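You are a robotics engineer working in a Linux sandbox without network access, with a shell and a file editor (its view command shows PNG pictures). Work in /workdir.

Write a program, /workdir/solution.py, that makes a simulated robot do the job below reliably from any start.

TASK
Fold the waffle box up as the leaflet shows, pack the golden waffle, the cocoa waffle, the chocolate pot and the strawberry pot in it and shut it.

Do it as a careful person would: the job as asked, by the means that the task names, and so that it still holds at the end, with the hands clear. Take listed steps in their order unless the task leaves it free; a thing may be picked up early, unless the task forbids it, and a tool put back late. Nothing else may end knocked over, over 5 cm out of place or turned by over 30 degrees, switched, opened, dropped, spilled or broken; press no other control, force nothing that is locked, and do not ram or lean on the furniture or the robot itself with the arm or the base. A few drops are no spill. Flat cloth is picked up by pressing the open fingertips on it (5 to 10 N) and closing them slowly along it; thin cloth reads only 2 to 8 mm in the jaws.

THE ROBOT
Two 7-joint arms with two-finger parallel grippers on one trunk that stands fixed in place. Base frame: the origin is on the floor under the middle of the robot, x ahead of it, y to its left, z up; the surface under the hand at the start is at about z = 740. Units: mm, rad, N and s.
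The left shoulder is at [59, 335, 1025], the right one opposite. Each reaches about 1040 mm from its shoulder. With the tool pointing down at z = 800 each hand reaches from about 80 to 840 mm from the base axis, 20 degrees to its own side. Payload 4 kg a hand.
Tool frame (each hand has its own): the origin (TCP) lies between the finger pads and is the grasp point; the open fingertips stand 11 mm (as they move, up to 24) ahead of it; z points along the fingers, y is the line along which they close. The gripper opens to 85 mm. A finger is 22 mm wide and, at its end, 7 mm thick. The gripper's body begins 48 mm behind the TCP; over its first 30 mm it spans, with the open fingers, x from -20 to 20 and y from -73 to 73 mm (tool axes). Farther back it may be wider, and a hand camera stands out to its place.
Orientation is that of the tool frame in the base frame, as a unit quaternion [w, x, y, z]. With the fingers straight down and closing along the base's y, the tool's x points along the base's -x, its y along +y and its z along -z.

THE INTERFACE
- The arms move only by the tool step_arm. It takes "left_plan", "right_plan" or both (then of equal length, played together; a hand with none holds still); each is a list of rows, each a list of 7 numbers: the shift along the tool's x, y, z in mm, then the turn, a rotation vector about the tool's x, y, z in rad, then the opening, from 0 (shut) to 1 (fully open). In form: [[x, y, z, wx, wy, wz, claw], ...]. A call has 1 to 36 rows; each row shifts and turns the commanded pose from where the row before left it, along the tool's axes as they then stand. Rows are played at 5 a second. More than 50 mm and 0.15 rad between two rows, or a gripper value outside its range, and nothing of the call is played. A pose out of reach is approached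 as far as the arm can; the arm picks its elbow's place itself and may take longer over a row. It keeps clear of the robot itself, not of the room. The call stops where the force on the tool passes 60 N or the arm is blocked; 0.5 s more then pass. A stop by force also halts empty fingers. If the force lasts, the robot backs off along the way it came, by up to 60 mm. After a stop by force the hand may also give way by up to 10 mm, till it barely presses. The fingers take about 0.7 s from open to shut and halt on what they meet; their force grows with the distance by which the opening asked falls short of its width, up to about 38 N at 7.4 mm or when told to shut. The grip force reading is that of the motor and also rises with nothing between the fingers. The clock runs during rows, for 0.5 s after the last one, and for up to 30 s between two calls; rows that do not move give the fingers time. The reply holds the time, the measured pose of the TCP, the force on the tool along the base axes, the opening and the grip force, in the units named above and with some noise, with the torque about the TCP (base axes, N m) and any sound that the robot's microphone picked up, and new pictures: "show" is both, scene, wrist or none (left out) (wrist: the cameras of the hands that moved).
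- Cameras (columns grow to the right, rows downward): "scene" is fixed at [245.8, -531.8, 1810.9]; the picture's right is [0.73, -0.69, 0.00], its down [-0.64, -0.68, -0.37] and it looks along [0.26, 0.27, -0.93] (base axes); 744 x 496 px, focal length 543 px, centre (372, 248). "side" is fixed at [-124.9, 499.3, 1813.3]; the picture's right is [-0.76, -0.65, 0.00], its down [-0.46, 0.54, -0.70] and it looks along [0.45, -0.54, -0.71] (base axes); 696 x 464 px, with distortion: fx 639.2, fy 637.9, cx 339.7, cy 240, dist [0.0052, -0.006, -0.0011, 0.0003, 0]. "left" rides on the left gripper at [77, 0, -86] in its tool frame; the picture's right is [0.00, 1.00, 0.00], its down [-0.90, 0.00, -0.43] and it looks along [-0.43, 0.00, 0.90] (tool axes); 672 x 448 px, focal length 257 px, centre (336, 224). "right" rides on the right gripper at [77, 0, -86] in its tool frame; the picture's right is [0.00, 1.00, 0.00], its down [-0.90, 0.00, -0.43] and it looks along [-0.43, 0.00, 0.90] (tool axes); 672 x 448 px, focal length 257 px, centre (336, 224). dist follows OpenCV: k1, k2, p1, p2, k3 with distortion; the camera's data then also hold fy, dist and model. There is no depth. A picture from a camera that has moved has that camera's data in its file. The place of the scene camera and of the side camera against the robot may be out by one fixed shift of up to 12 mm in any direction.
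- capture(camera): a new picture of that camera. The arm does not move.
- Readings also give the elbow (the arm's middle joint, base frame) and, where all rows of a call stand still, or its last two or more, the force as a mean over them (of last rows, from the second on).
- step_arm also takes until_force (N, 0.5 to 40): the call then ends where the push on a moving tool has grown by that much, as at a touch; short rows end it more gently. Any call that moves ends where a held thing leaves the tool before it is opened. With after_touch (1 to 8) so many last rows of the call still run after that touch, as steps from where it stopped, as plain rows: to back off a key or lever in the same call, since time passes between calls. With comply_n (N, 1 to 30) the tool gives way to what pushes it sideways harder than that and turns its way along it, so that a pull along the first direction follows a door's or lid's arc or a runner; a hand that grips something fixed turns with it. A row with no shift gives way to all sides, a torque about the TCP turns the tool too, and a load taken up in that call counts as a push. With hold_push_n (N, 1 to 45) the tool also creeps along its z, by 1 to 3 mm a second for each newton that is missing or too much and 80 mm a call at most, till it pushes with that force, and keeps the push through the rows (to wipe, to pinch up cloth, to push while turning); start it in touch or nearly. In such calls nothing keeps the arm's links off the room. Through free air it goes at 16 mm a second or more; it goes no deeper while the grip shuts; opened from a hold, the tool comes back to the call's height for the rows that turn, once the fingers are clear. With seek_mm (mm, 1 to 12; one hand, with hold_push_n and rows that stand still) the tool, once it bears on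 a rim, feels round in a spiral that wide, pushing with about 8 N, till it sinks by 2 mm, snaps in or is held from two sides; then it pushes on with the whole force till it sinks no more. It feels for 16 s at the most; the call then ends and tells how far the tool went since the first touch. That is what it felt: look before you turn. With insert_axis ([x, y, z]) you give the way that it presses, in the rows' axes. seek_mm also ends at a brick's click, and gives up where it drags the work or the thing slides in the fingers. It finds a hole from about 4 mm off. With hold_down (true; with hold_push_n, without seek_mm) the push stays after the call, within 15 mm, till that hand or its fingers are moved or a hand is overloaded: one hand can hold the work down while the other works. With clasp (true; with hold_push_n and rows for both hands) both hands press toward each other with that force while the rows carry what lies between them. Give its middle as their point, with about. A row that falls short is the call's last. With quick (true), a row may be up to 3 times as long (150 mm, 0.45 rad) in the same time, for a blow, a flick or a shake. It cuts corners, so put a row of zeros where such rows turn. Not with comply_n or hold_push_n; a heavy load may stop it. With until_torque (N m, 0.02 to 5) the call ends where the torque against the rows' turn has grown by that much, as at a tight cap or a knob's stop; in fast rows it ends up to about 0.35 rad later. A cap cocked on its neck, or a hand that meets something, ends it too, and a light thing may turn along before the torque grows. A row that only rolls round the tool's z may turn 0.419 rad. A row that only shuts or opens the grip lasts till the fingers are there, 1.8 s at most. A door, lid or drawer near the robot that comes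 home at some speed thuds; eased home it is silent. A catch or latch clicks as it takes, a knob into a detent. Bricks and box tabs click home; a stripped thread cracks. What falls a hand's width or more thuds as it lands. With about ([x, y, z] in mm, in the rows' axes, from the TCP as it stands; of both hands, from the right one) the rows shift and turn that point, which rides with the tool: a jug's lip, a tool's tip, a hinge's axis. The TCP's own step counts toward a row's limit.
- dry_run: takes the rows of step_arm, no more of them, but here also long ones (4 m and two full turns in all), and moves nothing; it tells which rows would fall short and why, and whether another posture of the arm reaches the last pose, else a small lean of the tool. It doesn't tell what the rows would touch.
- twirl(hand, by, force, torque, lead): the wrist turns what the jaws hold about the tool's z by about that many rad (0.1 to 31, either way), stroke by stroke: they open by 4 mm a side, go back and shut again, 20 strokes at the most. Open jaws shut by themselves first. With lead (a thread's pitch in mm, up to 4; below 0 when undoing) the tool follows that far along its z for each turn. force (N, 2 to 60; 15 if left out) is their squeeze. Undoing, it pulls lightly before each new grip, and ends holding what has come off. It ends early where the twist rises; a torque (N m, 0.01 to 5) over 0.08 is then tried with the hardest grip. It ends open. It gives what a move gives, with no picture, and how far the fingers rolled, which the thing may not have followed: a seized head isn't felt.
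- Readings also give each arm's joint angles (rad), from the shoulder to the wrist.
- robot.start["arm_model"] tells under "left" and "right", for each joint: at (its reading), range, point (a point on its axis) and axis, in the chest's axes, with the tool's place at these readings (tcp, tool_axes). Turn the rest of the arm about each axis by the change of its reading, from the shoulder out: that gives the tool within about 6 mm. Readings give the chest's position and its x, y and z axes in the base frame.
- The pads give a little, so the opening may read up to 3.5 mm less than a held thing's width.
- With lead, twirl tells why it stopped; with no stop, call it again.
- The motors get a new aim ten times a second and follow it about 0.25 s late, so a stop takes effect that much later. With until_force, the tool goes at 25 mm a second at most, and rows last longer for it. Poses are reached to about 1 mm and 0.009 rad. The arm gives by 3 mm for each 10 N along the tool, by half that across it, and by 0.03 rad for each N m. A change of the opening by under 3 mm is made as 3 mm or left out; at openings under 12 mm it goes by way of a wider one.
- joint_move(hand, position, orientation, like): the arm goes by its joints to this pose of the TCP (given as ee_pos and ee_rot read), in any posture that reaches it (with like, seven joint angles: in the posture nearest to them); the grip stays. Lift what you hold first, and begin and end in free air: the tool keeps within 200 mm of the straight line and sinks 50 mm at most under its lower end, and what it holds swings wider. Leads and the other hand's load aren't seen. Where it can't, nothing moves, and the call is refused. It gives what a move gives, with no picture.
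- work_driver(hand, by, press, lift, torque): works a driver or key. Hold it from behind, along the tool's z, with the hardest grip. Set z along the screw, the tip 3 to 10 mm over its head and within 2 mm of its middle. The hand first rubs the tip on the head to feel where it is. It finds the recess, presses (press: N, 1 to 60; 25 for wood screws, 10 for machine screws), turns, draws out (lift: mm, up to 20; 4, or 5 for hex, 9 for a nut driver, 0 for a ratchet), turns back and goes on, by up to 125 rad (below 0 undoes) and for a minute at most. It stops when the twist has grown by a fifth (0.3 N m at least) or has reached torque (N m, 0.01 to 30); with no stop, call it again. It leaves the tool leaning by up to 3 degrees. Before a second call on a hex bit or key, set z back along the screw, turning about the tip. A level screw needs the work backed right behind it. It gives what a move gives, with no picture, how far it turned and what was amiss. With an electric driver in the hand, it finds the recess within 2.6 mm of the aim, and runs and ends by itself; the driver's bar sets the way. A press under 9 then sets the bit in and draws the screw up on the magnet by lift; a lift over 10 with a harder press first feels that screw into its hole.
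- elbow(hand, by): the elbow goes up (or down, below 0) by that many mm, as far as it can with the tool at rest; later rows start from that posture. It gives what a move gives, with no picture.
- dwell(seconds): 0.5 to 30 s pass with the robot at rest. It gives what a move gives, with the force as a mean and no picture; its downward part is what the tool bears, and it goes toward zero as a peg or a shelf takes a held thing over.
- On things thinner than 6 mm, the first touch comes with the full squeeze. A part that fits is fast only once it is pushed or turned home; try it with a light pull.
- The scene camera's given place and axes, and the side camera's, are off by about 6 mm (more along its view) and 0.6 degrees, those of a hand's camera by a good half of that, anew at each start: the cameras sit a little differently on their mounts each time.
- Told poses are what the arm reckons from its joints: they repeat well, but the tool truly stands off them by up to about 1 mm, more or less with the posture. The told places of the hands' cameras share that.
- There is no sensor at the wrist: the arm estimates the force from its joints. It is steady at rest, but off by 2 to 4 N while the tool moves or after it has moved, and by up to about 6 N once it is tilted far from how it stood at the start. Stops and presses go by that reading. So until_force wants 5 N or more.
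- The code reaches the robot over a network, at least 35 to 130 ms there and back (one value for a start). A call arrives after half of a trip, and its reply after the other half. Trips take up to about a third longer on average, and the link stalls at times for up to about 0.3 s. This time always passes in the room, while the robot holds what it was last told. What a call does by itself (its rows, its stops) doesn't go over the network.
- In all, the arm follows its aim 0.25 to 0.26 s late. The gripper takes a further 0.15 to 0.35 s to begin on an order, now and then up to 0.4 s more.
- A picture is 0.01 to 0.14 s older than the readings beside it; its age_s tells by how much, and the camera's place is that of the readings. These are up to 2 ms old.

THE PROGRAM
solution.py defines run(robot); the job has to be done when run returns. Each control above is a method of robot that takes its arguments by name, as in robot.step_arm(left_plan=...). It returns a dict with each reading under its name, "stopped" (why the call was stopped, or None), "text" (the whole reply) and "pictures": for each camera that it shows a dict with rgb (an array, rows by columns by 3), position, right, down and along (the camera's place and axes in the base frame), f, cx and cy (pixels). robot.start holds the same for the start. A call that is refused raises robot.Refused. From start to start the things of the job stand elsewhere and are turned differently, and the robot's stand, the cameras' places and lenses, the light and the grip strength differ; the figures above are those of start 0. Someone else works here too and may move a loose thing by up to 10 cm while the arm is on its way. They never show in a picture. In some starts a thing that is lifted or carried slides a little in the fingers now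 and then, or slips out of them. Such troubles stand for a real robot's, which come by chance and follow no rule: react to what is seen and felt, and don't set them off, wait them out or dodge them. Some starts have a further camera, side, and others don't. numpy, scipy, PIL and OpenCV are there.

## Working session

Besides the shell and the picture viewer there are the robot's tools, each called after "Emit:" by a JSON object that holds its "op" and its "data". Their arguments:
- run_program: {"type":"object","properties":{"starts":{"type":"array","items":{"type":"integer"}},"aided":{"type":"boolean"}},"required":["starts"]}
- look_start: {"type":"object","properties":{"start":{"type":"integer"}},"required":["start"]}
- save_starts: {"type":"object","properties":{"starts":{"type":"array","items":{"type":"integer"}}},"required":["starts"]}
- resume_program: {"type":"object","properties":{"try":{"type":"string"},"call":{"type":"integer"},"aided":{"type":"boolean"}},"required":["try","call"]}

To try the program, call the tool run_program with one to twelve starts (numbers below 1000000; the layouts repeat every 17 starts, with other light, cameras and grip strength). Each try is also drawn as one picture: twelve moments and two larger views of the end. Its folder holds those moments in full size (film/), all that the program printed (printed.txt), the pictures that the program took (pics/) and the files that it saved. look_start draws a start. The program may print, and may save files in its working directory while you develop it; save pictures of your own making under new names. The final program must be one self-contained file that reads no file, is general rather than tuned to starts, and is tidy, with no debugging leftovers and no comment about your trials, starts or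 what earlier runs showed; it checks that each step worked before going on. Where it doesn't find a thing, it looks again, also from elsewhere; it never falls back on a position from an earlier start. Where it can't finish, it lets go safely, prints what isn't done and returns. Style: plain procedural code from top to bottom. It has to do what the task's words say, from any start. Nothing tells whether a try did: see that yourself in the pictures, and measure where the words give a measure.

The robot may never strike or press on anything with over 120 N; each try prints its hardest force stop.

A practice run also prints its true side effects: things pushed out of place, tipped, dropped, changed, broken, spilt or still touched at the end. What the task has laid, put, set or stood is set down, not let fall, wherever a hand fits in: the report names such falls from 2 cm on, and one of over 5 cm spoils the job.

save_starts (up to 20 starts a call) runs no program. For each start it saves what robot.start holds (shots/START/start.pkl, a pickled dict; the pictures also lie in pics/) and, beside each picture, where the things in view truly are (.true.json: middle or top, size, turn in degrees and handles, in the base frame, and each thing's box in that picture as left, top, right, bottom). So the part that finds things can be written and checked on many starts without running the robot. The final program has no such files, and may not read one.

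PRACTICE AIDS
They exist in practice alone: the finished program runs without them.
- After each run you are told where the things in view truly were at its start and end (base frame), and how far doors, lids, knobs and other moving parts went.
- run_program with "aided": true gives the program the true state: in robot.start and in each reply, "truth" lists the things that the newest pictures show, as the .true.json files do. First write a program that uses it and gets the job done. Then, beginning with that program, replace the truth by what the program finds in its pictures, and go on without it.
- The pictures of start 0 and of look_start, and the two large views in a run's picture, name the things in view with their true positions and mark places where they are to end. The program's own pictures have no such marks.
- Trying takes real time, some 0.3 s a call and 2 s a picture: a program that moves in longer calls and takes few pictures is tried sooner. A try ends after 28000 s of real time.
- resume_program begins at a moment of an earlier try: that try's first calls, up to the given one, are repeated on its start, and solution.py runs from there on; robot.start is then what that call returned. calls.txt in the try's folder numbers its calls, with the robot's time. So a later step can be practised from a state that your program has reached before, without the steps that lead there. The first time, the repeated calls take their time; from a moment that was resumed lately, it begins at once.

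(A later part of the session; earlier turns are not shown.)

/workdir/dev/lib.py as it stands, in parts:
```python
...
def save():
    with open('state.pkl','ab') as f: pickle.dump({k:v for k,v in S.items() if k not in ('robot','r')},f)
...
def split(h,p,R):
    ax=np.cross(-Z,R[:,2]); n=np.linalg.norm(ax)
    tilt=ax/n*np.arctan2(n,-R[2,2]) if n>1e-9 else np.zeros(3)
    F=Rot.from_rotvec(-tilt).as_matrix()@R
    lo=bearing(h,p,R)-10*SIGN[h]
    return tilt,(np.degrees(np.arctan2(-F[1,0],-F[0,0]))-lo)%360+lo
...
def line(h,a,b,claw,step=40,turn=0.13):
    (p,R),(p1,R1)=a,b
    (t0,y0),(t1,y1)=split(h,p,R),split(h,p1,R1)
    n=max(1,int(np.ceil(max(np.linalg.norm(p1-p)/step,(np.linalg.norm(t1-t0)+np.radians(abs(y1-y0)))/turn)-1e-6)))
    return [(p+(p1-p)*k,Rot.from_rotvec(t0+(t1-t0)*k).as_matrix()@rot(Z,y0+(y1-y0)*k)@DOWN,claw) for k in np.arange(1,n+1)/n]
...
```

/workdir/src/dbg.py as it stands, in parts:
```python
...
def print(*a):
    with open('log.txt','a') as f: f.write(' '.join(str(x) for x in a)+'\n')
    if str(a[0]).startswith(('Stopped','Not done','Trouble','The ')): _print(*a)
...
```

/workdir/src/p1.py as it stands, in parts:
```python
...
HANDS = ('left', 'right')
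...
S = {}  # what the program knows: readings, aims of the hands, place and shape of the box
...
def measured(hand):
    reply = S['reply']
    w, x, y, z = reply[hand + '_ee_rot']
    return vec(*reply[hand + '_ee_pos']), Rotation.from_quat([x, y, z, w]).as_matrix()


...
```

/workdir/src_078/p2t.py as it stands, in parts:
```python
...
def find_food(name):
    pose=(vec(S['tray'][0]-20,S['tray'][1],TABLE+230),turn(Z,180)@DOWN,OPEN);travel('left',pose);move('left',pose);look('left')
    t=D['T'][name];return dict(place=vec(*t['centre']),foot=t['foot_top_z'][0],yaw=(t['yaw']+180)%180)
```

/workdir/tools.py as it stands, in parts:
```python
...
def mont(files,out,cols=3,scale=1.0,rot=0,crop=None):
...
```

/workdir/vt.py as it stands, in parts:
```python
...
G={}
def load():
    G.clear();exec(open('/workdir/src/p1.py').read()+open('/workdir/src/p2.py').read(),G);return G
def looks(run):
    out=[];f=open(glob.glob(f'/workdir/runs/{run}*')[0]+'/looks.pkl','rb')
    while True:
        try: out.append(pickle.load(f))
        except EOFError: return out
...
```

Emit:
{"op": "run_program", "data": {"starts": [155,104], "aided": true}}

```text
start 155: the program ran to its end; ended at 640 s after 271 calls; force stops 0; side effects: none; picture: runs/079_start155/film.png
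truly, at the start (base frame, mm): waffle box middle [492.0, -183.0, 741.0], turned 151.0 degrees; golden waffle middle [622.0, 131.0, 754.0], turned -89.0 degrees; waffle box inside top [492.0, -184.0, 742.0], turned 151.0 degrees; cocoa waffle middle [535.0, 136.0, 754.0], turned -98.0 degrees; chocolate pot middle [452.0, 184.0, 755.0], turned -94.0 degrees; strawberry pot middle [447.0, 100.0, 755.0], turned -94.0 degrees; order tray middle [537.0, 136.0, 746.0], turned -94.0 degrees; waffle box back wall middle [435.0, -288.0, 741.0], turned to -0.0 degrees (shut 90.0, open 0.0); waffle box left side middle [594.0, -239.0, 741.0], turned to -0.0 degrees (shut 90.0, open 0.0); waffle box left back ear middle [537.0, -343.0, 741.0], turned to 0.0 degrees (shut 90.0, open 0.0); waffle box right side middle [391.0, -128.0, 741.0], turned to -0.0 degrees (shut 90.0, open 0.0); waffle box right back ear middle [335.0, -232.0, 741.0], turned to 0.0 degrees (shut 90.0, open 0.0); waffle box front wall middle [549.0, -79.0, 741.0], turned to -0.0 degrees (shut 90.0, open 0.0); waffle box lid middle [380.0, -390.0, 741.0], turned to 0.0 degrees (shut 90.0, open 0.0); waffle box left front ear middle [651.0, -134.0, 741.0], turned to -0.0 degrees (shut 90.0, open 0.0); waffle box wall top middle [563.0, -53.0, 741.0], turned to 0.0 degrees (shut 90.0, open 0.0)
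truly, at the end (base frame, mm): waffle box middle [477.0, -123.0, 741.0], turned -178.0 degrees; golden waffle middle [453.0, -165.0, 752.0], turned 1.0 degrees; waffle box inside top [477.0, -125.0, 742.0], turned -178.0 degrees; cocoa waffle middle [451.0, -95.0, 752.0], turned 2.0 degrees; chocolate pot middle [530.0, -155.0, 753.0], turned -47.0 degrees; strawberry pot middle [528.0, -91.0, 753.0], turned -2.0 degrees; order tray middle [538.0, 139.0, 746.0], turned -94.0 degrees; waffle box wall top middle [474.0, -33.0, 795.0], turned to 84.5 degrees (shut 90.0, open 0.0); waffle box front wall middle [474.0, -31.0, 768.0], turned to 89.5 degrees (shut 90.0, open 0.0); waffle box inner wall middle [474.0, -36.0, 769.0], turned to 94.8 degrees (shut 90.0, open 0.0); waffle box right back ear middle [420.0, -215.0, 768.0], turned to 89.6 degrees (shut 90.0, open 0.0); waffle box lid flap middle [474.0, -39.0, 766.0], turned to 88.2 degrees (shut 90.0, open 0.0); waffle box back wall middle [480.0, -215.0, 768.0], turned to 90.0 degrees (shut 90.0, open 0.0); waffle box left back ear middle [540.0, -211.0, 768.0], turned to 89.6 degrees (shut 90.0, open 0.0); waffle box lid middle [477.0, -127.0, 792.0], turned to 92.0 degrees (shut 90.0, open 0.0); waffle box right lid wing middle [393.0, -127.0, 770.0], turned to 91.4 degrees (shut 90.0, open 0.0)
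truly, parts that move: waffle box back wall turns from 90 (shut) to 0 (open) degrees: -0 at the start, -0.2 to 90.4 on the way, 90 at the end; waffle box left side turns from 90 (shut) to 0 (open) degrees: -0 at the start, -0 to 142.1 on the way, 89 at the end; waffle box left back ear turns from 90 (shut) to 0 (open) degrees: 0 at the start, -8.7 to 148.1 on the way, 89.6 at the end; waffle box right side turns from 90 (shut) to 0 (open) degrees: -0 at the start, -0 to 143.6 on the way, 89.4 at the end; waffle box right back ear turns from 90 (shut) to 0 (open) degrees: 0 at the start, -11.9 to 147.9 on the way, 89.6 at the end; waffle box front wall turns from 90 (shut) to 0 (open) degrees: -0 at the start, -0.1 to 90.5 on the way, 89.5 at the end; waffle box lid turns from 90 (shut) to 0 (open) degrees: 0 at the start, -0.3 to 92 on the way, 92 at the end; waffle box left front ear turns from 90 (shut) to 0 (open) degrees: -0 at the start, -8.7 to 145.9 on the way, 89.6 at the end

start 104: the program ran to its end; ended at 597 s after 247 calls; force stops 0; side effects: none; picture: runs/079_start104/film.png
truly, at the start (base frame, mm): waffle box middle [492.0, -183.0, 741.0], turned 151.0 degrees; golden waffle middle [622.0, 131.0, 754.0], turned -89.0 degrees; waffle box inside top [492.0, -184.0, 742.0], turned 151.0 degrees; cocoa waffle middle [535.0, 136.0, 754.0], turned -98.0 degrees; chocolate pot middle [452.0, 184.0, 755.0], turned -94.0 degrees; strawberry pot middle [447.0, 100.0, 755.0], turned -94.0 degrees; waffle box left side middle [594.0, -239.0, 741.0], turned to -0.0 degrees (shut 90.0, open 0.0); waffle box front wall middle [549.0, -79.0, 741.0], turned to -0.0 degrees (shut 90.0, open 0.0); waffle box back wall middle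 [435.0, -288.0, 741.0], turned to -0.0 degrees (shut 90.0, open 0.0); waffle box right side middle [391.0, -128.0, 741.0], turned to -0.0 degrees (shut 90.0, open 0.0); waffle box wall top middle [563.0, -53.0, 741.0], turned to 0.0 degrees (shut 90.0, open 0.0); waffle box left front ear middle [651.0, -134.0, 741.0], turned to -0.0 degrees (shut 90.0, open 0.0); waffle box left back ear middle [537.0, -343.0, 741.0], turned to 0.0 degrees (shut 90.0, open 0.0); waffle box inner wall middle [577.0, -27.0, 741.0], turned to 0.0 degrees (shut 90.0, open 0.0); order tray middle [537.0, 136.0, 746.0], turned -94.0 degrees; waffle box right front ear middle [448.0, -24.0, 741.0], turned to -0.0 degrees (shut 90.0, open 0.0)
truly, at the end (base frame, mm): waffle box middle [474.0, -127.0, 741.0], turned 180.0 degrees; golden waffle middle [448.0, -166.0, 752.0], turned -1.0 degrees; waffle box inside top [474.0, -128.0, 742.0], turned 180.0 degrees; cocoa waffle middle [448.0, -97.0, 752.0], turned 0.0 degrees; chocolate pot middle [524.0, -162.0, 753.0], turned -49.0 degrees; strawberry pot middle [524.0, -97.0, 753.0], turned -9.0 degrees; order tray middle [537.0, 136.0, 746.0], turned -94.0 degrees; waffle box wall top middle [474.0, -36.0, 795.0], turned to 84.6 degrees (shut 90.0, open 0.0); waffle box front wall middle [474.0, -34.0, 768.0], turned to 89.5 degrees (shut 90.0, open 0.0); waffle box right front ear middle [415.0, -36.0, 768.0], turned to 89.6 degrees (shut 90.0, open 0.0); waffle box inner wall middle [474.0, -39.0, 769.0], turned to 94.6 degrees (shut 90.0, open 0.0); waffle box lid flap middle [474.0, -42.0, 766.0], turned to 88.3 degrees (shut 90.0, open 0.0); waffle box back wall middle [473.0, -219.0, 768.0], turned to 90.0 degrees (shut 90.0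, open 0.0); waffle box right back ear middle [413.0, -216.0, 768.0], turned to 89.6 degrees (shut 90.0, open 0.0); waffle box left front ear middle [534.0, -37.0, 768.0], turned to 89.6 degrees (shut 90.0, open 0.0); waffle box left back ear middle [533.0, -217.0, 768.0], turned to 89.6 degrees (shut 90.0, open 0.0)
truly, parts that move: waffle box left side turns from 90 (shut) to 0 (open) degrees: -0 at the start, -0 to 142.7 on the way, 89 at the end; waffle box front wall turns from 90 (shut) to 0 (open) degrees: -0 at the start, -0.1 to 90.5 on the way, 89.5 at the end; waffle box back wall turns from 90 (shut) to 0 (open) degrees: -0 at the start, -0.3 to 90.4 on the way, 90 at the end; waffle box right side turns from 90 (shut) to 0 (open) degrees: -0 at the start, -0 to 143.6 on the way, 89.4 at the end; waffle box wall top turns from 90 (shut) to 0 (open) degrees: 0 at the start, -0.7 to 88.8 on the way, 84.6 at the end; waffle box left front ear turns from 90 (shut) to 0 (open) degrees: -0 at the start, -10 to 143.7 on the way, 89.6 at the end; waffle box left back ear turns from 90 (shut) to 0 (open) degrees: 0 at the start, -9.9 to 147.4 on the way, 89.6 at the end; waffle box inner wall turns from 90 (shut) to 0 (open) degrees: 0 at the start, 0 to 156.3 on the way, 94.6 at the end
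Trouble: the strawberry pot is not under the fingers.
```

```bash
cd /workdir && ./lp 079_start155 7 8 150 | grep -v "step L" | head -90; echo ======; ./lp 079_start104 7 8 150 | grep -v "step L" | tail -40
```

```text
== 7 call 200 t 466.9
#201 L 1,57,244 F=1,-1,-1 w=85.2/0.1 lid=30
#202 capt left
  > track_box True box 476.9,-127.5,2.0 MISS -0.3,1.0,0.2
  > see_food golden waffle None
  > see_food cocoa waffle None
  > see_food chocolate pot None
  > see_food strawberry pot None
  > see_food golden waffle None
  > see_food cocoa waffle 532.9,135.7 yaw 82 MISS -2.1,-0.3
  > see_food chocolate pot 451.0,182.0 yaw 0 MISS -1.0,-2.0
  > see_food strawberry pot 445.0,98.0 yaw 0 MISS -2.0,-2.0
#203 L 53,200,244 F=-1,-2,1 w=85.2/0.0
#204 capt left
  > see_food golden waffle 621.3,131.5 yaw 91 MISS -0.7,0.5
  > see_food cocoa waffle 533.8,136.7 yaw 84 MISS -1.2,0.7
  > see_food chocolate pot 453.0,182.0 yaw 0 MISS 1.0,-2.0
  > see_food strawberry pot 449.0,100.0 yaw 0 MISS 2.0,0.0
  > choose_grip golden waffle yaw 91 shift 0 room 5.0
#205 L 154,254,88 F=2,-1,2 w=67.2/0.1
#206 capt left
  > see_food golden waffle 622.0,131.7 yaw 92 MISS -0.0,0.7
  > see_food cocoa waffle 532.5,134.3 yaw 92 MISS -2.5,-1.7
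  > see_food chocolate pot None
  > see_food strawberry pot 448.0,99.0 yaw 0 MISS 1.0,-1.0
  > choose_grip golden waffle yaw 92 shift 0 room 5.0
#207 L 155,254,62 F=1,0,1 w=67.2/0.1
#208 L 155,254,33 F=1,-2,2 w=67.2/0.1
#209 L 155,254,34 F=2,-2,4 w=48.0/2.1
#210 L -27,-36,59 F=1,1,1 w=47.6/2.5 bw=28
#211 L -26,-36,31 F=2,2,1 w=48.0/2.2
#212 L -27,-35,100 F=1,-0,1 w=57.6/0.0
#213 L 2,58,243 F=1,-0,-0 w=85.2/0.1
#214 capt left
  > track_box True box 476.8,-127.8,2.0 MISS -0.4,0.7,0.3
  > see_food golden waffle 452.4,-163.9 yaw 2 MISS -0.6,0.1
  > see_food cocoa waffle None
  > see_food chocolate pot None
  > see_food strawberry pot None
  > see_food cocoa waffle 532.7,135.1 yaw 82 MISS -1.3,-1.9
  > see_food chocolate pot 452.0,182.0 yaw 0 MISS 0.0,-2.0
  > see_food strawberry pot 446.0,98.0 yaw 0 MISS -1.0,-2.0
  > choose_grip cocoa waffle yaw 82 shift 0 room 5.0
#215 L 66,261,87 F=3,0,-1 w=69.2/0.0
#216 capt left
  > see_food cocoa waffle 534.6,137.4 yaw 83 MISS 0.6,0.4
  > see_food chocolate pot 452.0,182.0 yaw 0 MISS 0.0,-2.0
  > see_food strawberry pot 448.0,99.0 yaw 0 MISS 1.0,-1.0
  > choose_grip cocoa waffle yaw 83 shift 0 room 5.0
#217 L 68,264,60 F=1,1,1 w=69.2/0.0
#218 L 68,264,32 F=1,1,2 w=69.2/0.1
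#219 L 68,264,32 F=1,1,2 w=51.6/0.7
#220 L -26,28,58 F=1,-1,-0 w=51.6/0.6
#221 L -27,29,30 F=1,-1,2 w=51.6/1.8
#222 L -27,28,99 F=-0,-0,1 w=58.9/0.1
#223 L 1,57,244 F=0,1,0 w=85.2/0.0
#224 capt left
  > track_box True box 476.9,-126.5,1.8 MISS -0.1,1.2,0.1
  > see_food golden waffle 452.8,-168.9 yaw 1 MISS -0.2,1.1
  > see_food cocoa waffle 450.5,-99.0 yaw 2 MISS -0.5,1.0
  > see_food chocolate pot None
  > see_food strawberry pot None
  > see_food chocolate pot 451.0,181.0 yaw 0 MISS -1.0,-3.0
  > see_food strawberry pot 445.0,99.0 yaw 0 MISS -2.0,-1.0
  > choose_grip chocolate pot yaw 135 shift 0 room 5.0
#225 L -15,309,91 F=2,-1,1 w=62.4/0.0
#226 capt left
  > see_food chocolate pot 452.0,183.0 yaw 0 MISS 0.0,-1.0
  > see_food strawberry pot 448.0,101.0 yaw 0 MISS 1.0,1.0
  > choose_grip chocolate pot yaw 135 shift 0 room 5.0
#227 L -14,311,63 F=-0,1,2 w=62.4/0.1
#228 L -15,311,35 F=2,-1,2 w=62.4/0.1
#229 L -15,311,35 F=2,-1,2 w=47.6/17.6
#230 L 51,-35,61 F=1,2,2 w=47.6/17.3
#231 L 51,-35,33 F=2,0,2 w=47.6/17.9
#232 L 51,-35,102 F=1,1,1 w=52.4/0.0
#233 L 1,58,243 F=1,0,1 w=85.2/0.0
#234 capt left
  > track_box True box 476.8,-126.6,1.8 MISS -0.1,1.1,0.1
  > see_food golden waffle 452.8,-169.2 yaw 1 MISS -0.2,0.8
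  > see_food cocoa waffle 450.5,-99.2 yaw 2 MISS -0.5,0.8
  > see_food chocolate pot 529.0,-158.0 yaw 0 MISS 0.0,1.0
  > see_food strawberry pot None
  > see_food strawberry pot 445.0,97.0 yaw 0 MISS -2.0,-3.0
  > choose_grip strawberry pot yaw 135 shift 0 room 5.0
#235 L -24,225,91 F=0,-2,2 w=62.4/0.0
#236 capt left
  > see_food strawberry pot 447.0,99.0 yaw 0 MISS 0.0,-1.0
  > choose_grip strawberry pot yaw 135 shift 0 room 5.0
#237 L -22,227,64 F=1,-0,1 w=62.4/0.0
======
  > see_food strawberry pot 449.0,167.0 yaw 0 MISS -1.0,-1.0
  > choose_grip strawberry pot yaw 90 shift 0 room 5.0
#221 L -24,299,90 F=-2,-1,-1 w=62.4/0.1
#222 capt left
  > see_food strawberry pot 450.0,168.0 yaw 0 MISS 0.0,0.0
  > choose_grip strawberry pot yaw 90 shift 0 room 5.0
#223 L -23,301,64 F=1,-1,-1 w=62.4/0.0
#224 L -23,301,35 F=0,-3,-2 w=62.4/0.1
#225 L -23,300,36 F=0,-2,-2 w=47.2/18.0
#226 L 49,28,62 F=1,-2,1 w=47.2/17.7
#227 L 50,28,33 F=-0,-1,2 w=47.2/18.0
#228 L 50,28,103 F=0,0,-1 w=51.9/0.1
#229 L -0,57,243 F=2,-3,2 w=84.8/0.1
#230 capt left
  > track_box True box 472.4,-132.5,0.1 MISS -0.8,1.5,0.1
  > see_food golden waffle 447.3,-172.6 yaw 0 MISS 0.3,1.4
  > see_food cocoa waffle 446.8,-103.5 yaw 0 MISS -0.2,1.5
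  > see_food chocolate pot 523.0,-167.0 yaw 0 MISS -1.0,2.0
  > see_food strawberry pot 522.0,-103.0 yaw 0 MISS -1.0,2.0
== 8 call 230 t 539.6
#231 L -0,153,73 F=0,-3,2 w=0.0/25.1
#232 L 0,118,28 F=1,-2,2 w=0.0/25.1
#233 R -0,-257,58 F=-0,1,-0 w=0.0/24.0 lid=32
#234 R -1,-106,68 F=1,-1,1 w=0.0/20.7 fbe=89 nbe=89 bw=87 lid=43
#235 R -1,-92,92 F=1,1,-0 w=0.0/21.0 lid=48
#236 R 0,-39,106 F=-1,1,0 w=0.0/21.4 bw=90 lid=67
#237 L 0,148,83 F=1,-2,1 w=0.0/24.8
#238 L 0,98,82 F=-1,-1,-1 w=0.0/21.3 flap=97
#239 R -0,-35,92 F=-1,0,3 w=0.0/21.2 lid=79 flap=100
#240 L -0,145,120 F=0,-0,-1 w=0.0/25.0 flap=96
#241 R 1,45,76 F=-1,-1,4 w=0.0/21.2 lid=92 flap=89
#242 dwel ns=89
#243 R -1,46,100 F=1,0,-1 w=0.0/24.0
#244 L -31,331,269 F=2,-1,1 w=85.3/0.1
#245 R -0,71,153 F=1,2,-1 w=84.8/0.0
#246 capt right
#247 R -34,-331,269 F=-1,1,-1 w=84.8/0.1
  > track_box True box 476.6,-125.3,-0.1 MISS 2.9,1.2,0.1
  > panel_angle lid 89 true 92.0
  > see_food strawberry pot None
```

```bash
cd /workdir && cat > x2.py <<'E'
_b2=begin
def begin(robot):
    _b2(robot)
    S['aim']={h:(*measured(h),robot.start[h+'_gripper_width'] if robot.start[h+'_gripper_width']<85 else 85.) for h in HANDS}
E
./b v -r 079_start155 7 -x x2.py
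```

```text
runs/079_start155 resume at call 200
```

Emit:
{"op": "resume_program", "data": {"try": "078_start155", "call": 207, "aided": true}}

```text
start 155: the program ran to its end; ended at 628 s after 68 calls; force stops 0; side effects: none; picture: runs/080_start155/film.png
truly, at the start (base frame, mm): waffle box middle [492.0, -183.0, 741.0], turned 151.0 degrees; golden waffle middle [622.0, 131.0, 754.0], turned -89.0 degrees; waffle box inside top [492.0, -184.0, 742.0], turned 151.0 degrees; cocoa waffle middle [535.0, 136.0, 754.0], turned -98.0 degrees; chocolate pot middle [452.0, 184.0, 755.0], turned -94.0 degrees; strawberry pot middle [447.0, 100.0, 755.0], turned -94.0 degrees; order tray middle [537.0, 136.0, 746.0], turned -94.0 degrees; waffle box back wall middle [435.0, -288.0, 741.0], turned to -0.0 degrees (shut 90.0, open 0.0); waffle box left side middle [594.0, -239.0, 741.0], turned to -0.0 degrees (shut 90.0, open 0.0); waffle box left back ear middle [537.0, -343.0, 741.0], turned to 0.0 degrees (shut 90.0, open 0.0); waffle box right side middle [391.0, -128.0, 741.0], turned to -0.0 degrees (shut 90.0, open 0.0); waffle box right back ear middle [335.0, -232.0, 741.0], turned to 0.0 degrees (shut 90.0, open 0.0); waffle box front wall middle [549.0, -79.0, 741.0], turned to -0.0 degrees (shut 90.0, open 0.0); waffle box lid middle [380.0, -390.0, 741.0], turned to 0.0 degrees (shut 90.0, open 0.0); waffle box left front ear middle [651.0, -134.0, 741.0], turned to -0.0 degrees (shut 90.0, open 0.0); waffle box wall top middle [563.0, -53.0, 741.0], turned to 0.0 degrees (shut 90.0, open 0.0)
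truly, at the end (base frame, mm): waffle box middle [480.0, -120.0, 741.0], turned -179.0 degrees; golden waffle middle [452.0, -161.0, 752.0], turned 1.0 degrees; waffle box inside top [480.0, -122.0, 742.0], turned -179.0 degrees; cocoa waffle middle [453.0, -92.0, 752.0], turned 1.0 degrees; chocolate pot middle [531.0, -153.0, 753.0], turned -15.0 degrees; strawberry pot middle [529.0, -87.0, 753.0], turned -92.0 degrees; order tray middle [539.0, 142.0, 746.0], turned -94.0 degrees; waffle box wall top middle [479.0, -30.0, 795.0], turned to 79.2 degrees (shut 90.0, open 0.0); waffle box front wall middle [479.0, -28.0, 768.0], turned to 89.6 degrees (shut 90.0, open 0.0); waffle box inner wall middle [479.0, -33.0, 769.0], turned to 99.9 degrees (shut 90.0, open 0.0); waffle box lid flap middle [479.0, -36.0, 766.0], turned to 88.3 degrees (shut 90.0, open 0.0); waffle box right back ear middle [422.0, -211.0, 768.0], turned to 89.6 degrees (shut 90.0, open 0.0); waffle box back wall middle [482.0, -213.0, 768.0], turned to 90.0 degrees (shut 90.0, open 0.0); waffle box left back ear middle [542.0, -209.0, 768.0], turned to 89.6 degrees (shut 90.0, open 0.0); waffle box lid middle [480.0, -124.0, 792.0], turned to 92.0 degrees (shut 90.0, open 0.0); waffle box right lid wing middle [396.0, -122.0, 770.0], turned to 91.3 degrees (shut 90.0, open 0.0)
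truly, parts that move: waffle box back wall turns from 90 (shut) to 0 (open) degrees: -0 at the start, -0.2 to 90.4 on the way, 90 at the end; waffle box left side turns from 90 (shut) to 0 (open) degrees: -0 at the start, -0 to 142.2 on the way, 89.3 at the end; waffle box left back ear turns from 90 (shut) to 0 (open) degrees: 0 at the start, -9.1 to 151.7 on the way, 89.6 at the end; waffle box right side turns from 90 (shut) to 0 (open) degrees: -0 at the start, -0 to 144.1 on the way, 89.4 at the end; waffle box right back ear turns from 90 (shut) to 0 (open) degrees: 0 at the start, -12.8 to 146.6 on the way, 89.6 at the end; waffle box front wall turns from 90 (shut) to 0 (open) degrees: -0 at the start, -0 to 90.5 on the way, 89.6 at the end; waffle box lid turns from 90 (shut) to 0 (open) degrees: 0 at the start, -0.2 to 92 on the way, 92 at the end; waffle box left front ear turns from 90 (shut) to 0 (open) degrees: -0 at the start, -9.1 to 145.9 on the way, 89.6 at the end
Trouble: the chocolate pot is not under the fingers.
Trouble: the chocolate pot is not under the fingers.
Trouble: the chocolate pot is not under the fingers.
Trouble: the chocolate pot is not under the fingers.
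Trouble: the chocolate pot is not in the box.
Trouble: the chocolate pot is not under the fingers.
```

```bash
cd /workdir && cut -c1-150 runs/080_start155/log.txt | grep -v "waffle" | head -110
```

```text
== 7 call 200 t 472.4
#201 step L -0,57,244 F=-0,-1,2 w=85.2/0.0 q=37,40,-14,60,9,80,38 ey=169 fs=89 ns=89 fbe=84 nbe=84 ffe=90 nfe=90 fw=90 wt=79 iw=100 bw=69 lid=30 flap=
#202 capt left box 480.0,-129.0,1.3 miss -2.9,-0.7,0.8
  > track_box True box 479.7,-128.2,1.4 MISS -0.3,0.8,0.1
  > see_food chocolate pot None
  > see_food strawberry pot None
  > see_food chocolate pot 723.0,354.0 yaw 0 MISS 235.0,216.0
  > see_food strawberry pot 447.0,98.0 yaw 0 MISS 0.0,-2.0
  > choose_grip chocolate pot yaw 135 shift 0 room 5.0
#203 step L 255,477,91 F=1,-1,2 w=62.4/0.1 q=-3,60,-2,48,2,72,46 ey=354 bw=28
#204 capt left box 480.2,-129.0,1.0 miss -0.5,0.8,0.4
  > see_food chocolate pot None
  > see_food strawberry pot None
Trouble: the chocolate pot is not under the fingers.
#205 step L 255,477,150 F=2,-0,1 w=72.4/0.2 q=-3,57,-2,43,2,80,47 ey=354
#206 step L -0,57,243 F=1,0,-1 w=85.2/0.1 q=37,41,-14,60,10,80,39 ey=169
#207 capt left box 480.0,-129.0,1.3 miss -0.3,0.8,0.1
  > track_box True box 479.6,-128.4,1.5 MISS -0.4,0.6,0.2
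  > see_food chocolate pot None
  > see_food strawberry pot None
  > see_food chocolate pot 729.0,354.0 yaw 0 MISS 241.0,216.0
  > see_food strawberry pot 447.0,98.0 yaw 0 MISS 0.0,-2.0
  > choose_grip chocolate pot yaw 90 shift 0 room 5.0
#208 step L 260,476,89 F=1,-0,2 w=62.4/0.1 q=-7,61,-13,46,12,73,87 ey=378
#209 capt left box 480.2,-129.0,1.0 miss -0.6,0.6,0.5
  > see_food chocolate pot None
  > see_food strawberry pot None
Trouble: the chocolate pot is not under the fingers.
#210 step L 260,476,148 F=1,1,2 w=72.4/0.1 q=-6,59,-14,41,12,81,87 ey=375
#211 step L -0,57,241 F=2,-1,1 w=85.2/0.0 q=37,41,-14,60,10,80,39 ey=169
#212 capt left box 480.0,-129.0,1.3 miss -0.4,0.6,0.2
  > track_box True box 479.9,-128.0,1.5 MISS -0.1,1.0,0.2
  > see_food chocolate pot None
  > see_food strawberry pot None
  > see_food chocolate pot 487.0,138.0 yaw 0 MISS -1.0,0.0
  > see_food strawberry pot 447.0,98.0 yaw 0 MISS 0.0,-2.0
  > choose_grip strawberry pot yaw 90 shift 0 room 5.0
#213 step L -27,226,89 F=0,-1,4 w=62.4/0.0 q=22,36,-14,103,12,43,48 ey=245
#214 capt left box 480.2,-129.0,1.3 miss -0.3,0.9,0.1
  > see_food chocolate pot 487.0,138.0 yaw 0 MISS -1.0,0.0
  > see_food strawberry pot 447.0,99.0 yaw 0 MISS 0.0,-1.0
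  > choose_grip strawberry pot yaw 180 shift 0 room 5.0
#215 step L -27,229,62 F=1,-0,0 w=62.4/0.0 q=38,37,11,105,-11,39,-21 ey=175
#216 step L -27,228,34 F=3,-2,3 w=62.4/0.1 q=38,41,10,106,-12,34,-20 ey=166
#217 step L -27,228,34 F=2,-2,3 w=47.6/18.2 q=38,41,10,106,-12,34,-20 ey=166
#218 step L 50,29,60 F=1,-0,3 w=47.6/18.3 q=48,57,12,60,-11,63,-37 ey=72
#219 step L 50,28,32 F=1,0,3 w=47.6/17.9 q=48,60,13,61,-13,61,-37 ey=63
#220 step L 50,29,102 F=3,1,0 w=52.4/0.1 q=48,55,14,58,-12,69,-37 ey=78
#221 step L -0,57,243 F=0,-1,0 w=85.2/0.1 q=40,40,-7,61,5,79,41 ey=160
#222 capt left box 480.0,-129.0,1.3 miss -0.1,1.0,0.2
  > track_box True box 480.0,-128.3,1.4 MISS -0.0,0.7,0.1
  > see_food chocolate pot None
  > see_food strawberry pot 529.0,-97.0 yaw 0 MISS 0.0,1.0
  > see_food chocolate pot 486.0,138.0 yaw 0 MISS -2.0,0.0
  > choose_grip chocolate pot yaw 180 shift 0 room 5.0
#223 step L 13,267,90 F=0,-0,1 w=62.4/0.1 q=34,36,14,100,-12,45,-14 ey=196
#224 capt left box 479.8,-129.0,1.0 miss 0.2,0.7,0.4
  > see_food chocolate pot None
Trouble: the chocolate pot is not under the fingers.
#225 step L 12,267,149 F=2,1,1 w=72.4/0.1 q=35,31,16,97,-10,53,-15 ey=212
#226 step L -0,58,242 F=1,-1,1 w=85.2/0.0 q=41,40,-6,60,4,80,42 ey=157
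#227 capt left box 480.0,-129.0,1.3 miss -0.0,0.7,0.1
  > track_box True box 479.7,-128.2,1.4 MISS -0.3,0.8,0.1
  > see_food chocolate pot None
  > see_food strawberry pot 529.0,-97.0 yaw 0 MISS 0.0,1.0
  > see_food chocolate pot 731.0,354.0 yaw 0 MISS 243.0,216.0
  > choose_grip chocolate pot yaw 112 shift 0 room 5.0
#228 step L 263,477,89 F=0,-0,4 w=62.4/0.1 q=-2,61,-0,45,0,74,70 ey=350
#229 capt left box 480.2,-129.0,1.0 miss -0.5,0.8,0.4
  > see_food chocolate pot None
Trouble: the chocolate pot is not under the fingers.
#230 step L 262,477,148 F=2,-2,1 w=72.4/0.1 q=-2,59,-0,40,0,82,70 ey=350
#231 step L -0,58,241 F=1,2,2 w=85.2/0.1 q=41,40,-6,61,4,79,42 ey=159
#232 capt left box 480.0,-129.0,1.3 miss -0.3,0.8,0.1
  > track_box True box 479.7,-128.4,1.5 MISS -0.3,0.6,0.2
  > see_food chocolate pot None
  > see_food strawberry pot 528.0,-98.0 yaw 0 MISS -1.0,0.0
Trouble: the chocolate pot is not in the box.
#233 step L -0,58,241 F=1,3,2 w=85.2/0.0 q=41,40,-6,61,4,79,42 ey=159
#234 step R -48,-331,271 F=1,0,-0 w=84.8/0.0 q=8,16,36,97,-10,70,30 ey=-319
== 7 call 234 t 539.4
#235 step L -0,58,241 F=1,3,2 w=85.2/0.1 q=41,40,-6,61,4,79,42 ey=159
#236 capt left box 480.0,-129.0,1.3 miss -0.3,0.6,0.2
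  > track_box True box 479.5,-128.4,1.5 MISS -0.5,0.6,0.2
  > see_food chocolate pot None
  > see_food strawberry pot 528.0,-98.0 yaw 0 MISS -1.0,0.0
  > see_food chocolate pot 727.0,352.0 yaw 0 MISS 239.0,214.0
  > choose_grip chocolate pot yaw 135 shift 0 room 5.0
#237 step L 259,475,88 F=1,-0,2 w=62.4/0.1 q=-1,60,4,47,-4,72,49 ey=340
#238 capt left box 480.2,-129.0,1.0 miss -0.7,0.6,0.5
  > see_food chocolate pot None
Trouble: the chocolate pot is not under the fingers.
#239 step L 258,476,147 F=0,-1,2 w=72.4/0.0 q=-1,58,4,43,-4,80,48 ey=341
#240 step L -0,58,240 F=2,-1,-0 w=85.2/0.0 q=41,40,-7,61,5,79,42 ey=158
#241 capt left box 480.0,-129.0,1.3 miss -0.5,0.6,0.2
  > track_box True box 479.7,-128.4,1.4 MISS -0.4,0.5,0.1
  > see_food chocolate pot None
  > see_food strawberry pot 528.0,-98.0 yaw 0 MISS -1.0,0.0
  > see_food chocolate pot 487.0,137.0 yaw 0 MISS -1.0,-1.0
  > choose_grip chocolate pot yaw 90 shift 0 room 5.0
#242 step L 13,266,87 F=2,1,0 w=62.4/0.0 q=20,37,-6,100,5,43,61 ey=249
#243 capt left box 479.8,-129.0,1.0 miss -0.1,0.5,0.4
  > see_food chocolate pot 488.0,138.0 yaw 0 MISS 0.0,0.0
  > choose_grip chocolate pot yaw 90 shift 0 room 5.0
#244 step L 15,267,60 F=1,-0,2 w=62.4/0.1 q=20,39,-6,101,6,40,61 ey=244
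#245 step L 15,267,31 F=3,1,2 w=62.4/0.1 q=20,43,-6,102,6,36,60 ey=237
#246 step L 15,267,32 F=2,1,2 w=47.2/16.9 q=20,43,-6,102,6,36,61 ey=237
#247 step L 50,-36,58 F=-0,1,3 w=47.2/17.1 q=53,65,21,43,-20,74,-39 ey=28
#248 step L 50,-35,30 F=1,-0,2 w=47.2/16.2 q=53,67,21,45,-20,71,-39 ey=24
#249 step L 50,-35,99 F=1,-1,1 w=52.0/0.2 q=52,63,21,41,-19,78,-40 ey=36
```

```bash
cd /workdir && cat > t12.py <<'E'
from vt import *
load()
L=looks('080_start155');import pickle
f=open('runs/080_start155/state.pkl','rb');st=pickle.load(f);S=G['S'];S.clear();S.update(st['S'])
ims=[]
for l in L:
    if l['n'] in (202,212,224,243):
        p=G['develop'](l['hand'],l['pic']);im=p['rgb'].copy()
        for P in ((727,354,765),(487,138,765)):
            c=G['project'](p,np.array(P,float));cv2.circle(im,tuple(int(x) for x in c),3,(0,255,0),-1)
            for a in ((P[0],P[1]),):
                pts=G['grid']((a[0]-20,a[0]+20),(a[1]-20,a[1]+20),2,765)
                pts=G['grid']((a[0]-60,a[0]+60),(a[1]-60,a[1]+60),2,765)
                print(l['n'],P,G['see_pot']('chocolate pot',p,pts,2))
        ims.append(Image.fromarray(im))
mont(ims,'v/m080.png',2,1.1)
E
python3 t12.py
```

```text
202 (727, 354, 765) (array([723, 354, 765]), 0, np.float32(1.1185524))
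202 (487, 138, 765) (array([487, 138, 765]), 0, np.float32(1.0133674))
212 (727, 354, 765) (array([731, 352, 765]), 0, np.float32(1.0919163))
212 (487, 138, 765) (array([487, 138, 765]), 0, np.float32(1.1071359))
224 (727, 354, 765) (array([667, 294, 765]), 0, np.float32(0.0))
224 (487, 138, 765) (array([493, 150, 765]), 0, np.float32(0.60959786))
243 (727, 354, 765) (array([695, 358, 765]), 0, np.float32(0.95541894))
243 (487, 138, 765) (array([489, 138, 765]), 0, np.float32(1.2267275))
```

View /workdir/v/m080.png

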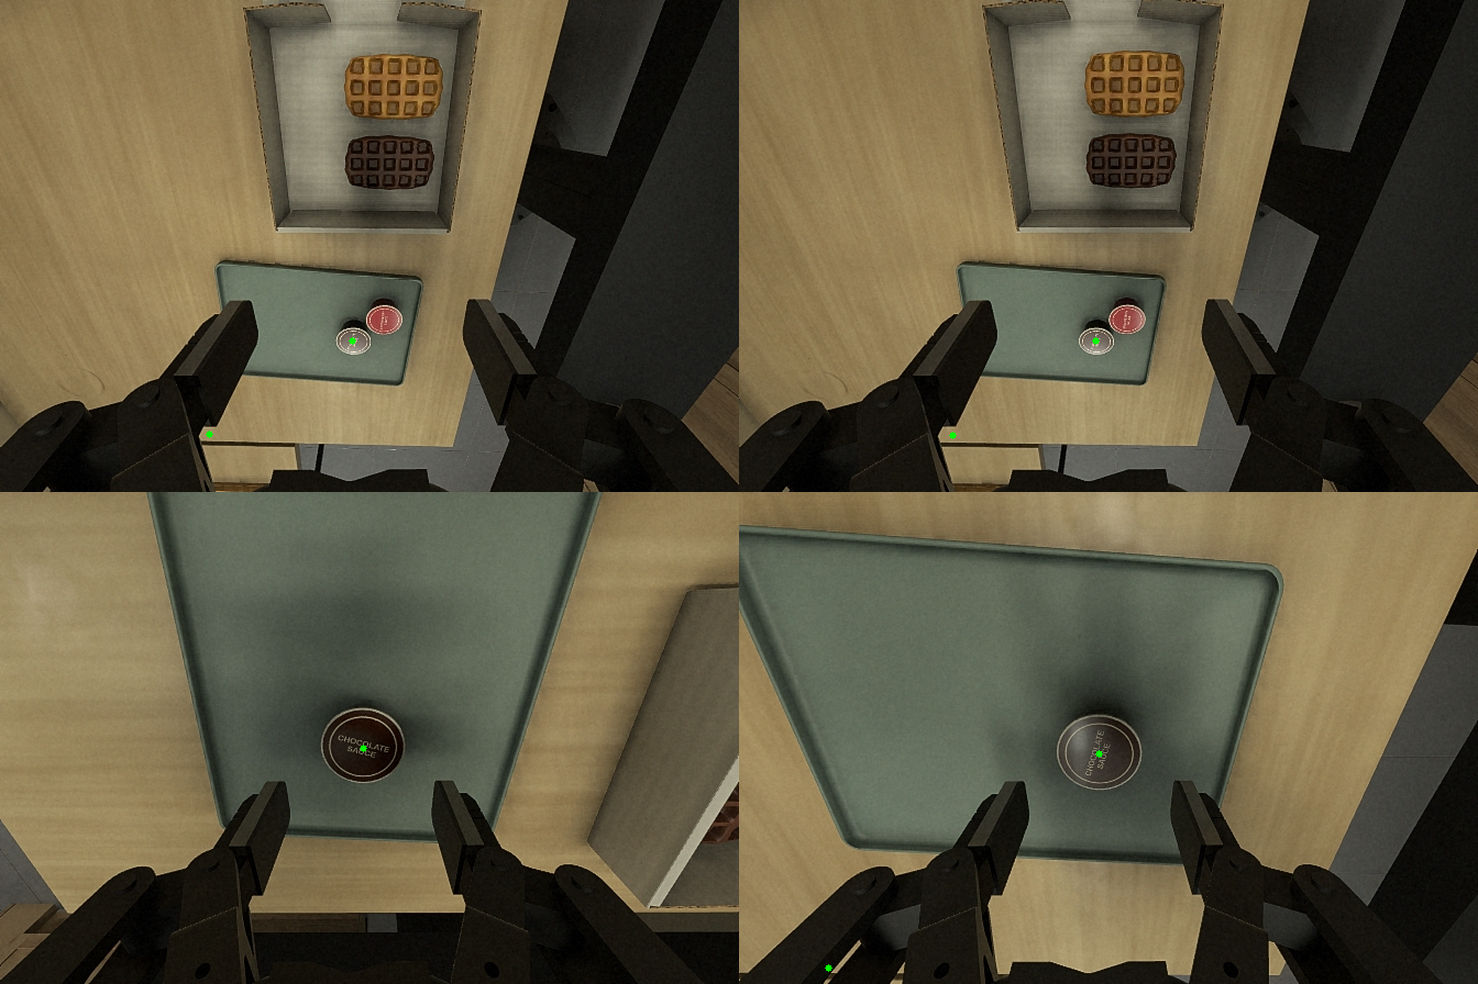

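```bash
cd /workdir && cat > ds.py <<'E'
from vt import *
import pickle,os
load();S=G['S'];out=[]
for d in sorted(glob.glob('runs/0[5-9]*')):
    if not os.path.exists(d+'/looks.pkl') or not os.path.exists(d+'/state.pkl'): continue
    f=open(d+'/state.pkl','rb');sts=[]
    while True:
        try: sts.append(pickle.load(f))
        except EOFError: break
    if not sts or 'mounts' not in sts[-1]['S'] or 'wood' not in sts[-1]['S']: continue
    for l in looks(d.split('/')[1]):
        if not l['step'].startswith('pack') or not l['T']: continue
        if not all(n in l['T'] for n in G['FOOD']): continue
        out.append(dict(run=d.split('/')[1],n=l['n'],hand=l['hand'],pic=l['pic'],mounts=sts[-1]['S']['mounts'],wood=sts[-1]['S']['wood'],box=l['box'],room=sts[-1]['S'].get('room'),
             T={n:l['T'][n] for n in G['FOOD']},shown=[t['name'] for t in l['truth'] or []],tool=l['tool']))
print(len(out),len({o['run'] for o in out}))
pickle.dump(out,open('ds.pkl','wb'))
E
python3 ds.py; ls -la ds.pkl; nproc
cat > t13.py <<'E'
from vt import *
import pickle
load();S=G['S'];D=pickle.load(open('ds.pkl','rb'));R=[]
for o in D:
    S.update(mounts=o['mounts'],wood=dict(o['wood']),box=o['box']);p=G['develop'](o['hand'],o['pic'])
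    for n in ('chocolate pot','strawberry pot'):
        if n not in o['shown']: continue
        c=np.array(o['T'][n]['centre']);z=o['T'][n]['foot_top_z'][1]
        pts=G['grid']((c[0]-12,c[0]+13),(c[1]-12,c[1]+13),1,z);px=G['project'](p,pts)
        if px[...,0].min()<10 or px[...,0].max()>660 or px[...,1].min()<10 or px[...,1].max()>440: continue
        l,g,b=(G['sample'](p[t],px) for t in ('light','green','blue'))
        R.append((n[0]=='s',l.mean(),g.mean(),b.mean(),np.median(l),np.median(g),o['tool'][0][2]>900,o['run'],o['n']))
pickle.dump(R,open('r13.pkl','wb'))
im=np.full((700,1400,3),255,np.uint8)
for s,l,g,b,ml,mg,hi,_,_ in R:
    col=(255,0,0) if s else (90,50,0)
    cv2.circle(im,(int(600+g*300),int(100-l*200)),3,col,-1 if hi else 1)
    cv2.circle(im,(int(1300+g*300),int(100-(l-g)*200)),3,col,-1 if hi else 1)
for x0 in (600,1300):
  for g in (0,-.33,-.5,-1,-1.5): cv2.line(im,(int(x0+g*300),0),(int(x0+g*300),700),(200,200,200));cv2.putText(im,str(g),(int(x0+g*300),690),0,.5,(0,0,0))
for l in (0,-.5,-1,-1.5,-2,-2.5): cv2.line(im,(0,int(100-l*200)),(1400,int(100-l*200)),(200,200,200));cv2.putText(im,str(l),(5,int(100-l*200)),0,.5,(0,0,0))
Image.fromarray(im).save('v/sc.png');print(len(R))
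E
python3 t13.py
```

```text
449 39
-rw-r--r-- 1 agent agent 421868739 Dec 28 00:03 ds.pkl
2
788
```

View /workdir/v/sc.png

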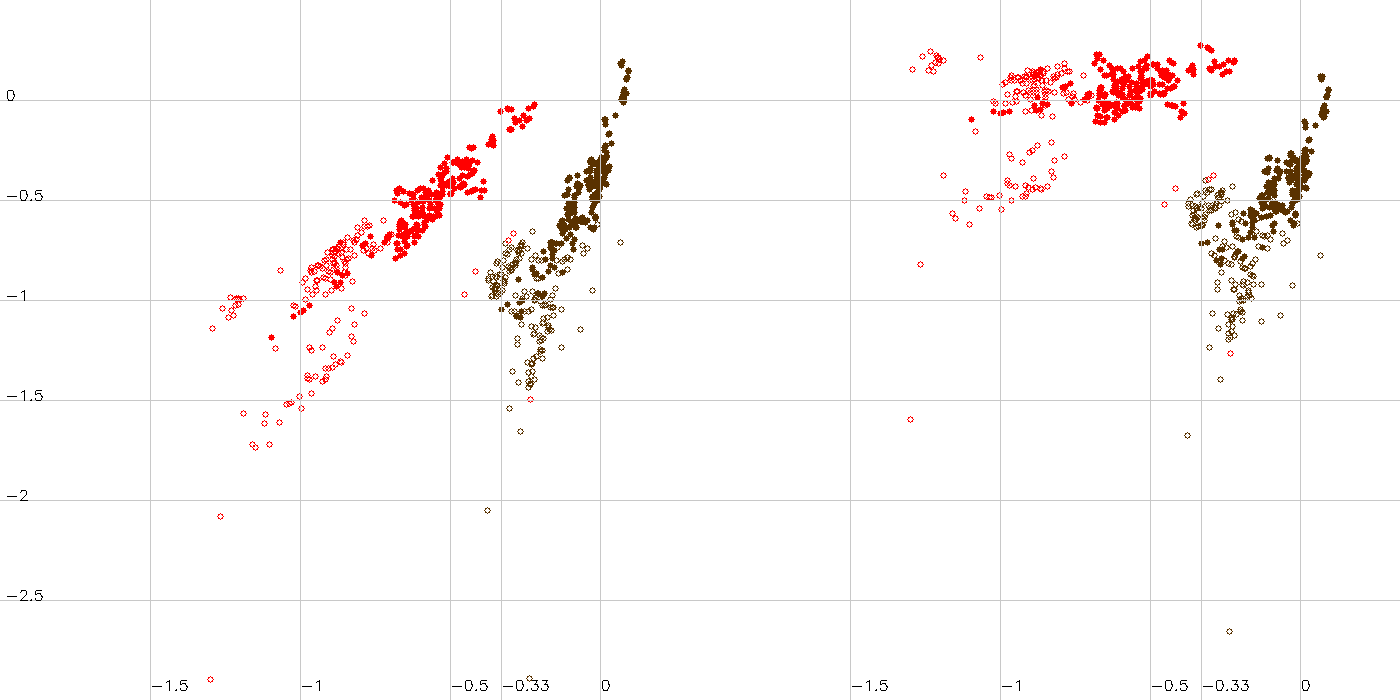

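```bash
cd /workdir && cat > t14.py <<'E'
from vt import *
import pickle
load();S=G['S'];D=pickle.load(open('ds.pkl','rb'));R=[]
grid,sample,project=G['grid'],G['sample'],G['project']
def maps(p,points,cell):
    light=sample(p['light'],project(p,points))
    slope=cv2.Sobel(light,-1,0,1)+1j*cv2.Sobel(light,-1,1,0)
    edges=slope**2/(np.abs(slope)**2+(0.25*cell)**2)
    off=grid((-28,29),(-28,29),cell,0)@(1,1j,0)
    ring=(np.abs(off)>17)&(np.abs(off)<26)
    out={}
    for N in (1,4,6,8):
        sec=[]
        for k in range(N):
            m=ring&((np.angle(off)/(2*np.pi)*N)%N//1==k)
            rays=np.exp(2j*np.angle(off))*m/m.sum()
            sec.append(cv2.filter2D(edges.real,-1,rays.real)+cv2.filter2D(edges.imag,-1,rays.imag))
        sec=np.sort(sec,0)
        if N==1: out['mean']=sec[0]
        else:
            out[f'min{N}']=sec[0];out[f'low{N}']=sec[:N//2].mean(0)
    return {k:cv2.GaussianBlur(v,(0,0),1/cell) for k,v in out.items()}
for o in D:
    S.update(mounts=o['mounts'],wood=dict(o['wood']),box=o['box']);p=G['develop'](o['hand'],o['pic'])
    hi=o['tool'][0][2]>900
    if hi: x,y=np.round(G['to_world']((0,180,0))[:2]);reach,cell=340,2
    else: x,y=np.round(o['tool'][0][:2]);reach,cell=80,1
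    pts=grid((x-reach,x+reach),(y-reach,y+reach),cell,765);M=maps(p,pts,cell)
    far=np.ones(pts.shape[:2],bool);tr={}
    for n in ('chocolate pot','strawberry pot'):
        c=np.array(o['T'][n]['centre'][:2]);d=np.linalg.norm(pts[...,:2]-c,axis=-1);far&=d>16
        px=project(p,np.r_[c,765.])
        if n in o['shown'] and ((hi and 20<px[0]<650 and 20<px[1]<430) or np.linalg.norm(c-(x,y))<20) and d.min()<3: tr[n]={k:v[d<6].max() for k,v in M.items()}
    R.append(dict(run=o['run'],n=o['n'],hi=hi,tr=tr,fa={k:v[far].max() for k,v in M.items()},fp={k:pts[far][v[far].argmax()][:2] for k,v in M.items()}))
pickle.dump(R,open('r14.pkl','wb'))
for hi in (True,False):
  print('high' if hi else 'hover')
  for k in R[0]['fa']:
    t=np.sort([v[k] for r in R if r['hi']==hi for v in r['tr'].values()]);f=np.sort([r['fa'][k] for r in R if r['hi']==hi])
    print(f'{k:5s}',len(t),'true',t[:6],np.percentile(t,[5,10,50]),'false',np.percentile(f,[50,90]),f[-5:])
E
time python3 t14.py
```

```text
bash: 10959 Killed                     python3 t14.py

real	1m56.625s
user	0m39.540s
sys	0m30.883s
```

```bash
cd /workdir && free -m; cat /sys/fs/cgroup/memory.max 2>/dev/null; df -h /workdir | tail -1; sed -i 's/out.append(dict(run=/pickle.dump(dict(run=/; s/tool=l\[.tool.\]))/tool=l["tool"]),F)/; s/^load();S=G\[.S.\];out=\[\]/load();S=G["S"];F=open("ds.pkl","wb")/; /^print(len(out)/d; /^pickle.dump(out/d' ds.py && python3 ds.py && cat >> vt.py <<'E'
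def ds():
    f=open('/workdir/ds.pkl','rb')
    while True:
        try: yield pickle.load(f)
        except EOFError: return
E
sed -i "s/D=pickle.load(open('ds.pkl','rb'))/D=ds()/; s/pts\[far\]\[v\[far\].argmax()\]\[:2\]/pts[far][v[far].argmax()][:2].copy()/" t14.py && time python3 t14.py
```

```text
               total        used        free      shared  buff/cache   available
Mem:            3984         249        3834          13          48        3734
Swap:              0           0           0
/dev/vda        252G  5.1G   77G   7% /
high
mean  484 true [0.34 0.34 0.35 0.35 0.35 0.35] [0.41 0.46 0.52] false [0.36 0.41] [0.46 0.47 0.47 0.49 0.5 ]
min4  484 true [0.14 0.14 0.19 0.22 0.23 0.25] [0.3  0.35 0.45] false [0.22 0.26] [0.31 0.31 0.32 0.32 0.33]
low4  484 true [0.21 0.22 0.23 0.24 0.27 0.28] [0.33 0.39 0.47] false [0.24 0.28] [0.32 0.33 0.33 0.34 0.35]
min6  484 true [0.09 0.09 0.12 0.13 0.13 0.17] [0.23 0.28 0.42] false [0.17 0.22] [0.26 0.27 0.28 0.28 0.29]
low6  484 true [0.19 0.21 0.21 0.24 0.25 0.26] [0.31 0.35 0.46] false [0.22 0.26] [0.3  0.3  0.3  0.32 0.35]
min8  484 true [0.08 0.09 0.1  0.11 0.11 0.12] [0.2  0.25 0.39] false [0.13 0.17] [0.2  0.23 0.24 0.24 0.25]
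low8  484 true [0.18 0.2  0.21 0.22 0.24 0.24] [0.3  0.35 0.45] false [0.2  0.24] [0.28 0.3  0.3  0.32 0.35]
hover
mean  90 true [0.05 0.06 0.09 0.11 0.68 0.69] [0.68 0.78 0.82] false [0.32 0.36] [0.38 0.39 0.39 0.4  0.4 ]
min4  90 true [-0.03  0.01  0.02  0.05  0.52  0.53] [0.52 0.69 0.74] false [0.18 0.22] [0.23 0.24 0.25 0.25 0.26]
low4  90 true [-0.02  0.03  0.04  0.07  0.59  0.6 ] [0.59 0.72 0.77] false [0.21 0.23] [0.26 0.27 0.27 0.27 0.29]
min6  90 true [-0.14 -0.11 -0.11 -0.07  0.52  0.55] [0.53 0.67 0.72] false [0.1  0.14] [0.17 0.17 0.18 0.18 0.19]
low6  90 true [-0.09 -0.05 -0.    0.01  0.6   0.61] [0.6  0.72 0.77] false [0.16 0.2 ] [0.22 0.22 0.22 0.23 0.24]
min8  90 true [-0.25 -0.21 -0.2  -0.16  0.44  0.44] [0.44 0.65 0.71] false [0.07 0.11] [0.15 0.16 0.16 0.16 0.18]
low8  90 true [-0.13 -0.13 -0.06 -0.05  0.58  0.59] [0.58 0.71 0.76] false [0.15 0.18] [0.21 0.22 0.22 0.24 0.26]
real	1m11.148s
user	1m9.980s
sys	0m1.247s
```

```bash
cd /workdir && cat > t15.py <<'E'
from vt import *
import pickle
load();S=G['S'];R=pickle.load(open('r14.pkl','rb'))
grid,sample,project=G['grid'],G['sample'],G['project']
k='low4'
T=sorted([(v[k],i,n) for i,r in enumerate(R) if r['hi'] for n,v in r['tr'].items()])[:48:2]+sorted([(v[k],i,n) for i,r in enumerate(R) if not r['hi'] for n,v in r['tr'].items()])[:12]
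F=sorted([(-r['fa'][k],i,None) for i,r in enumerate(R) if r['hi']])[:72:2]
ims={}
for i,o in enumerate(ds()):
    for j,(s,ii,n) in enumerate(T+F):
        if ii!=i: continue
        S.update(mounts=o['mounts'],wood=dict(o['wood']),box=o['box']);p=G['develop'](o['hand'],o['pic'])
        c=o['T'][n]['centre'] if n else R[i]['fp'][k]
        im=Image.fromarray(sample(p['rgb'],project(p,grid((c[0]-40,c[0]+40),(c[1]-40,c[1]+40),80/128,765))))
        from PIL import ImageDraw
        ImageDraw.Draw(im).text((2,2),f"{abs(s):.2f} {o['run'][:3]}_{o['run'][-3:]} {o['n']}",fill=(255,255,0));ims[j]=im
mont([ims[j] for j in sorted(ims)],'v/fp.png',12)
E
python3 t15.py
```

```text
(no output)
```

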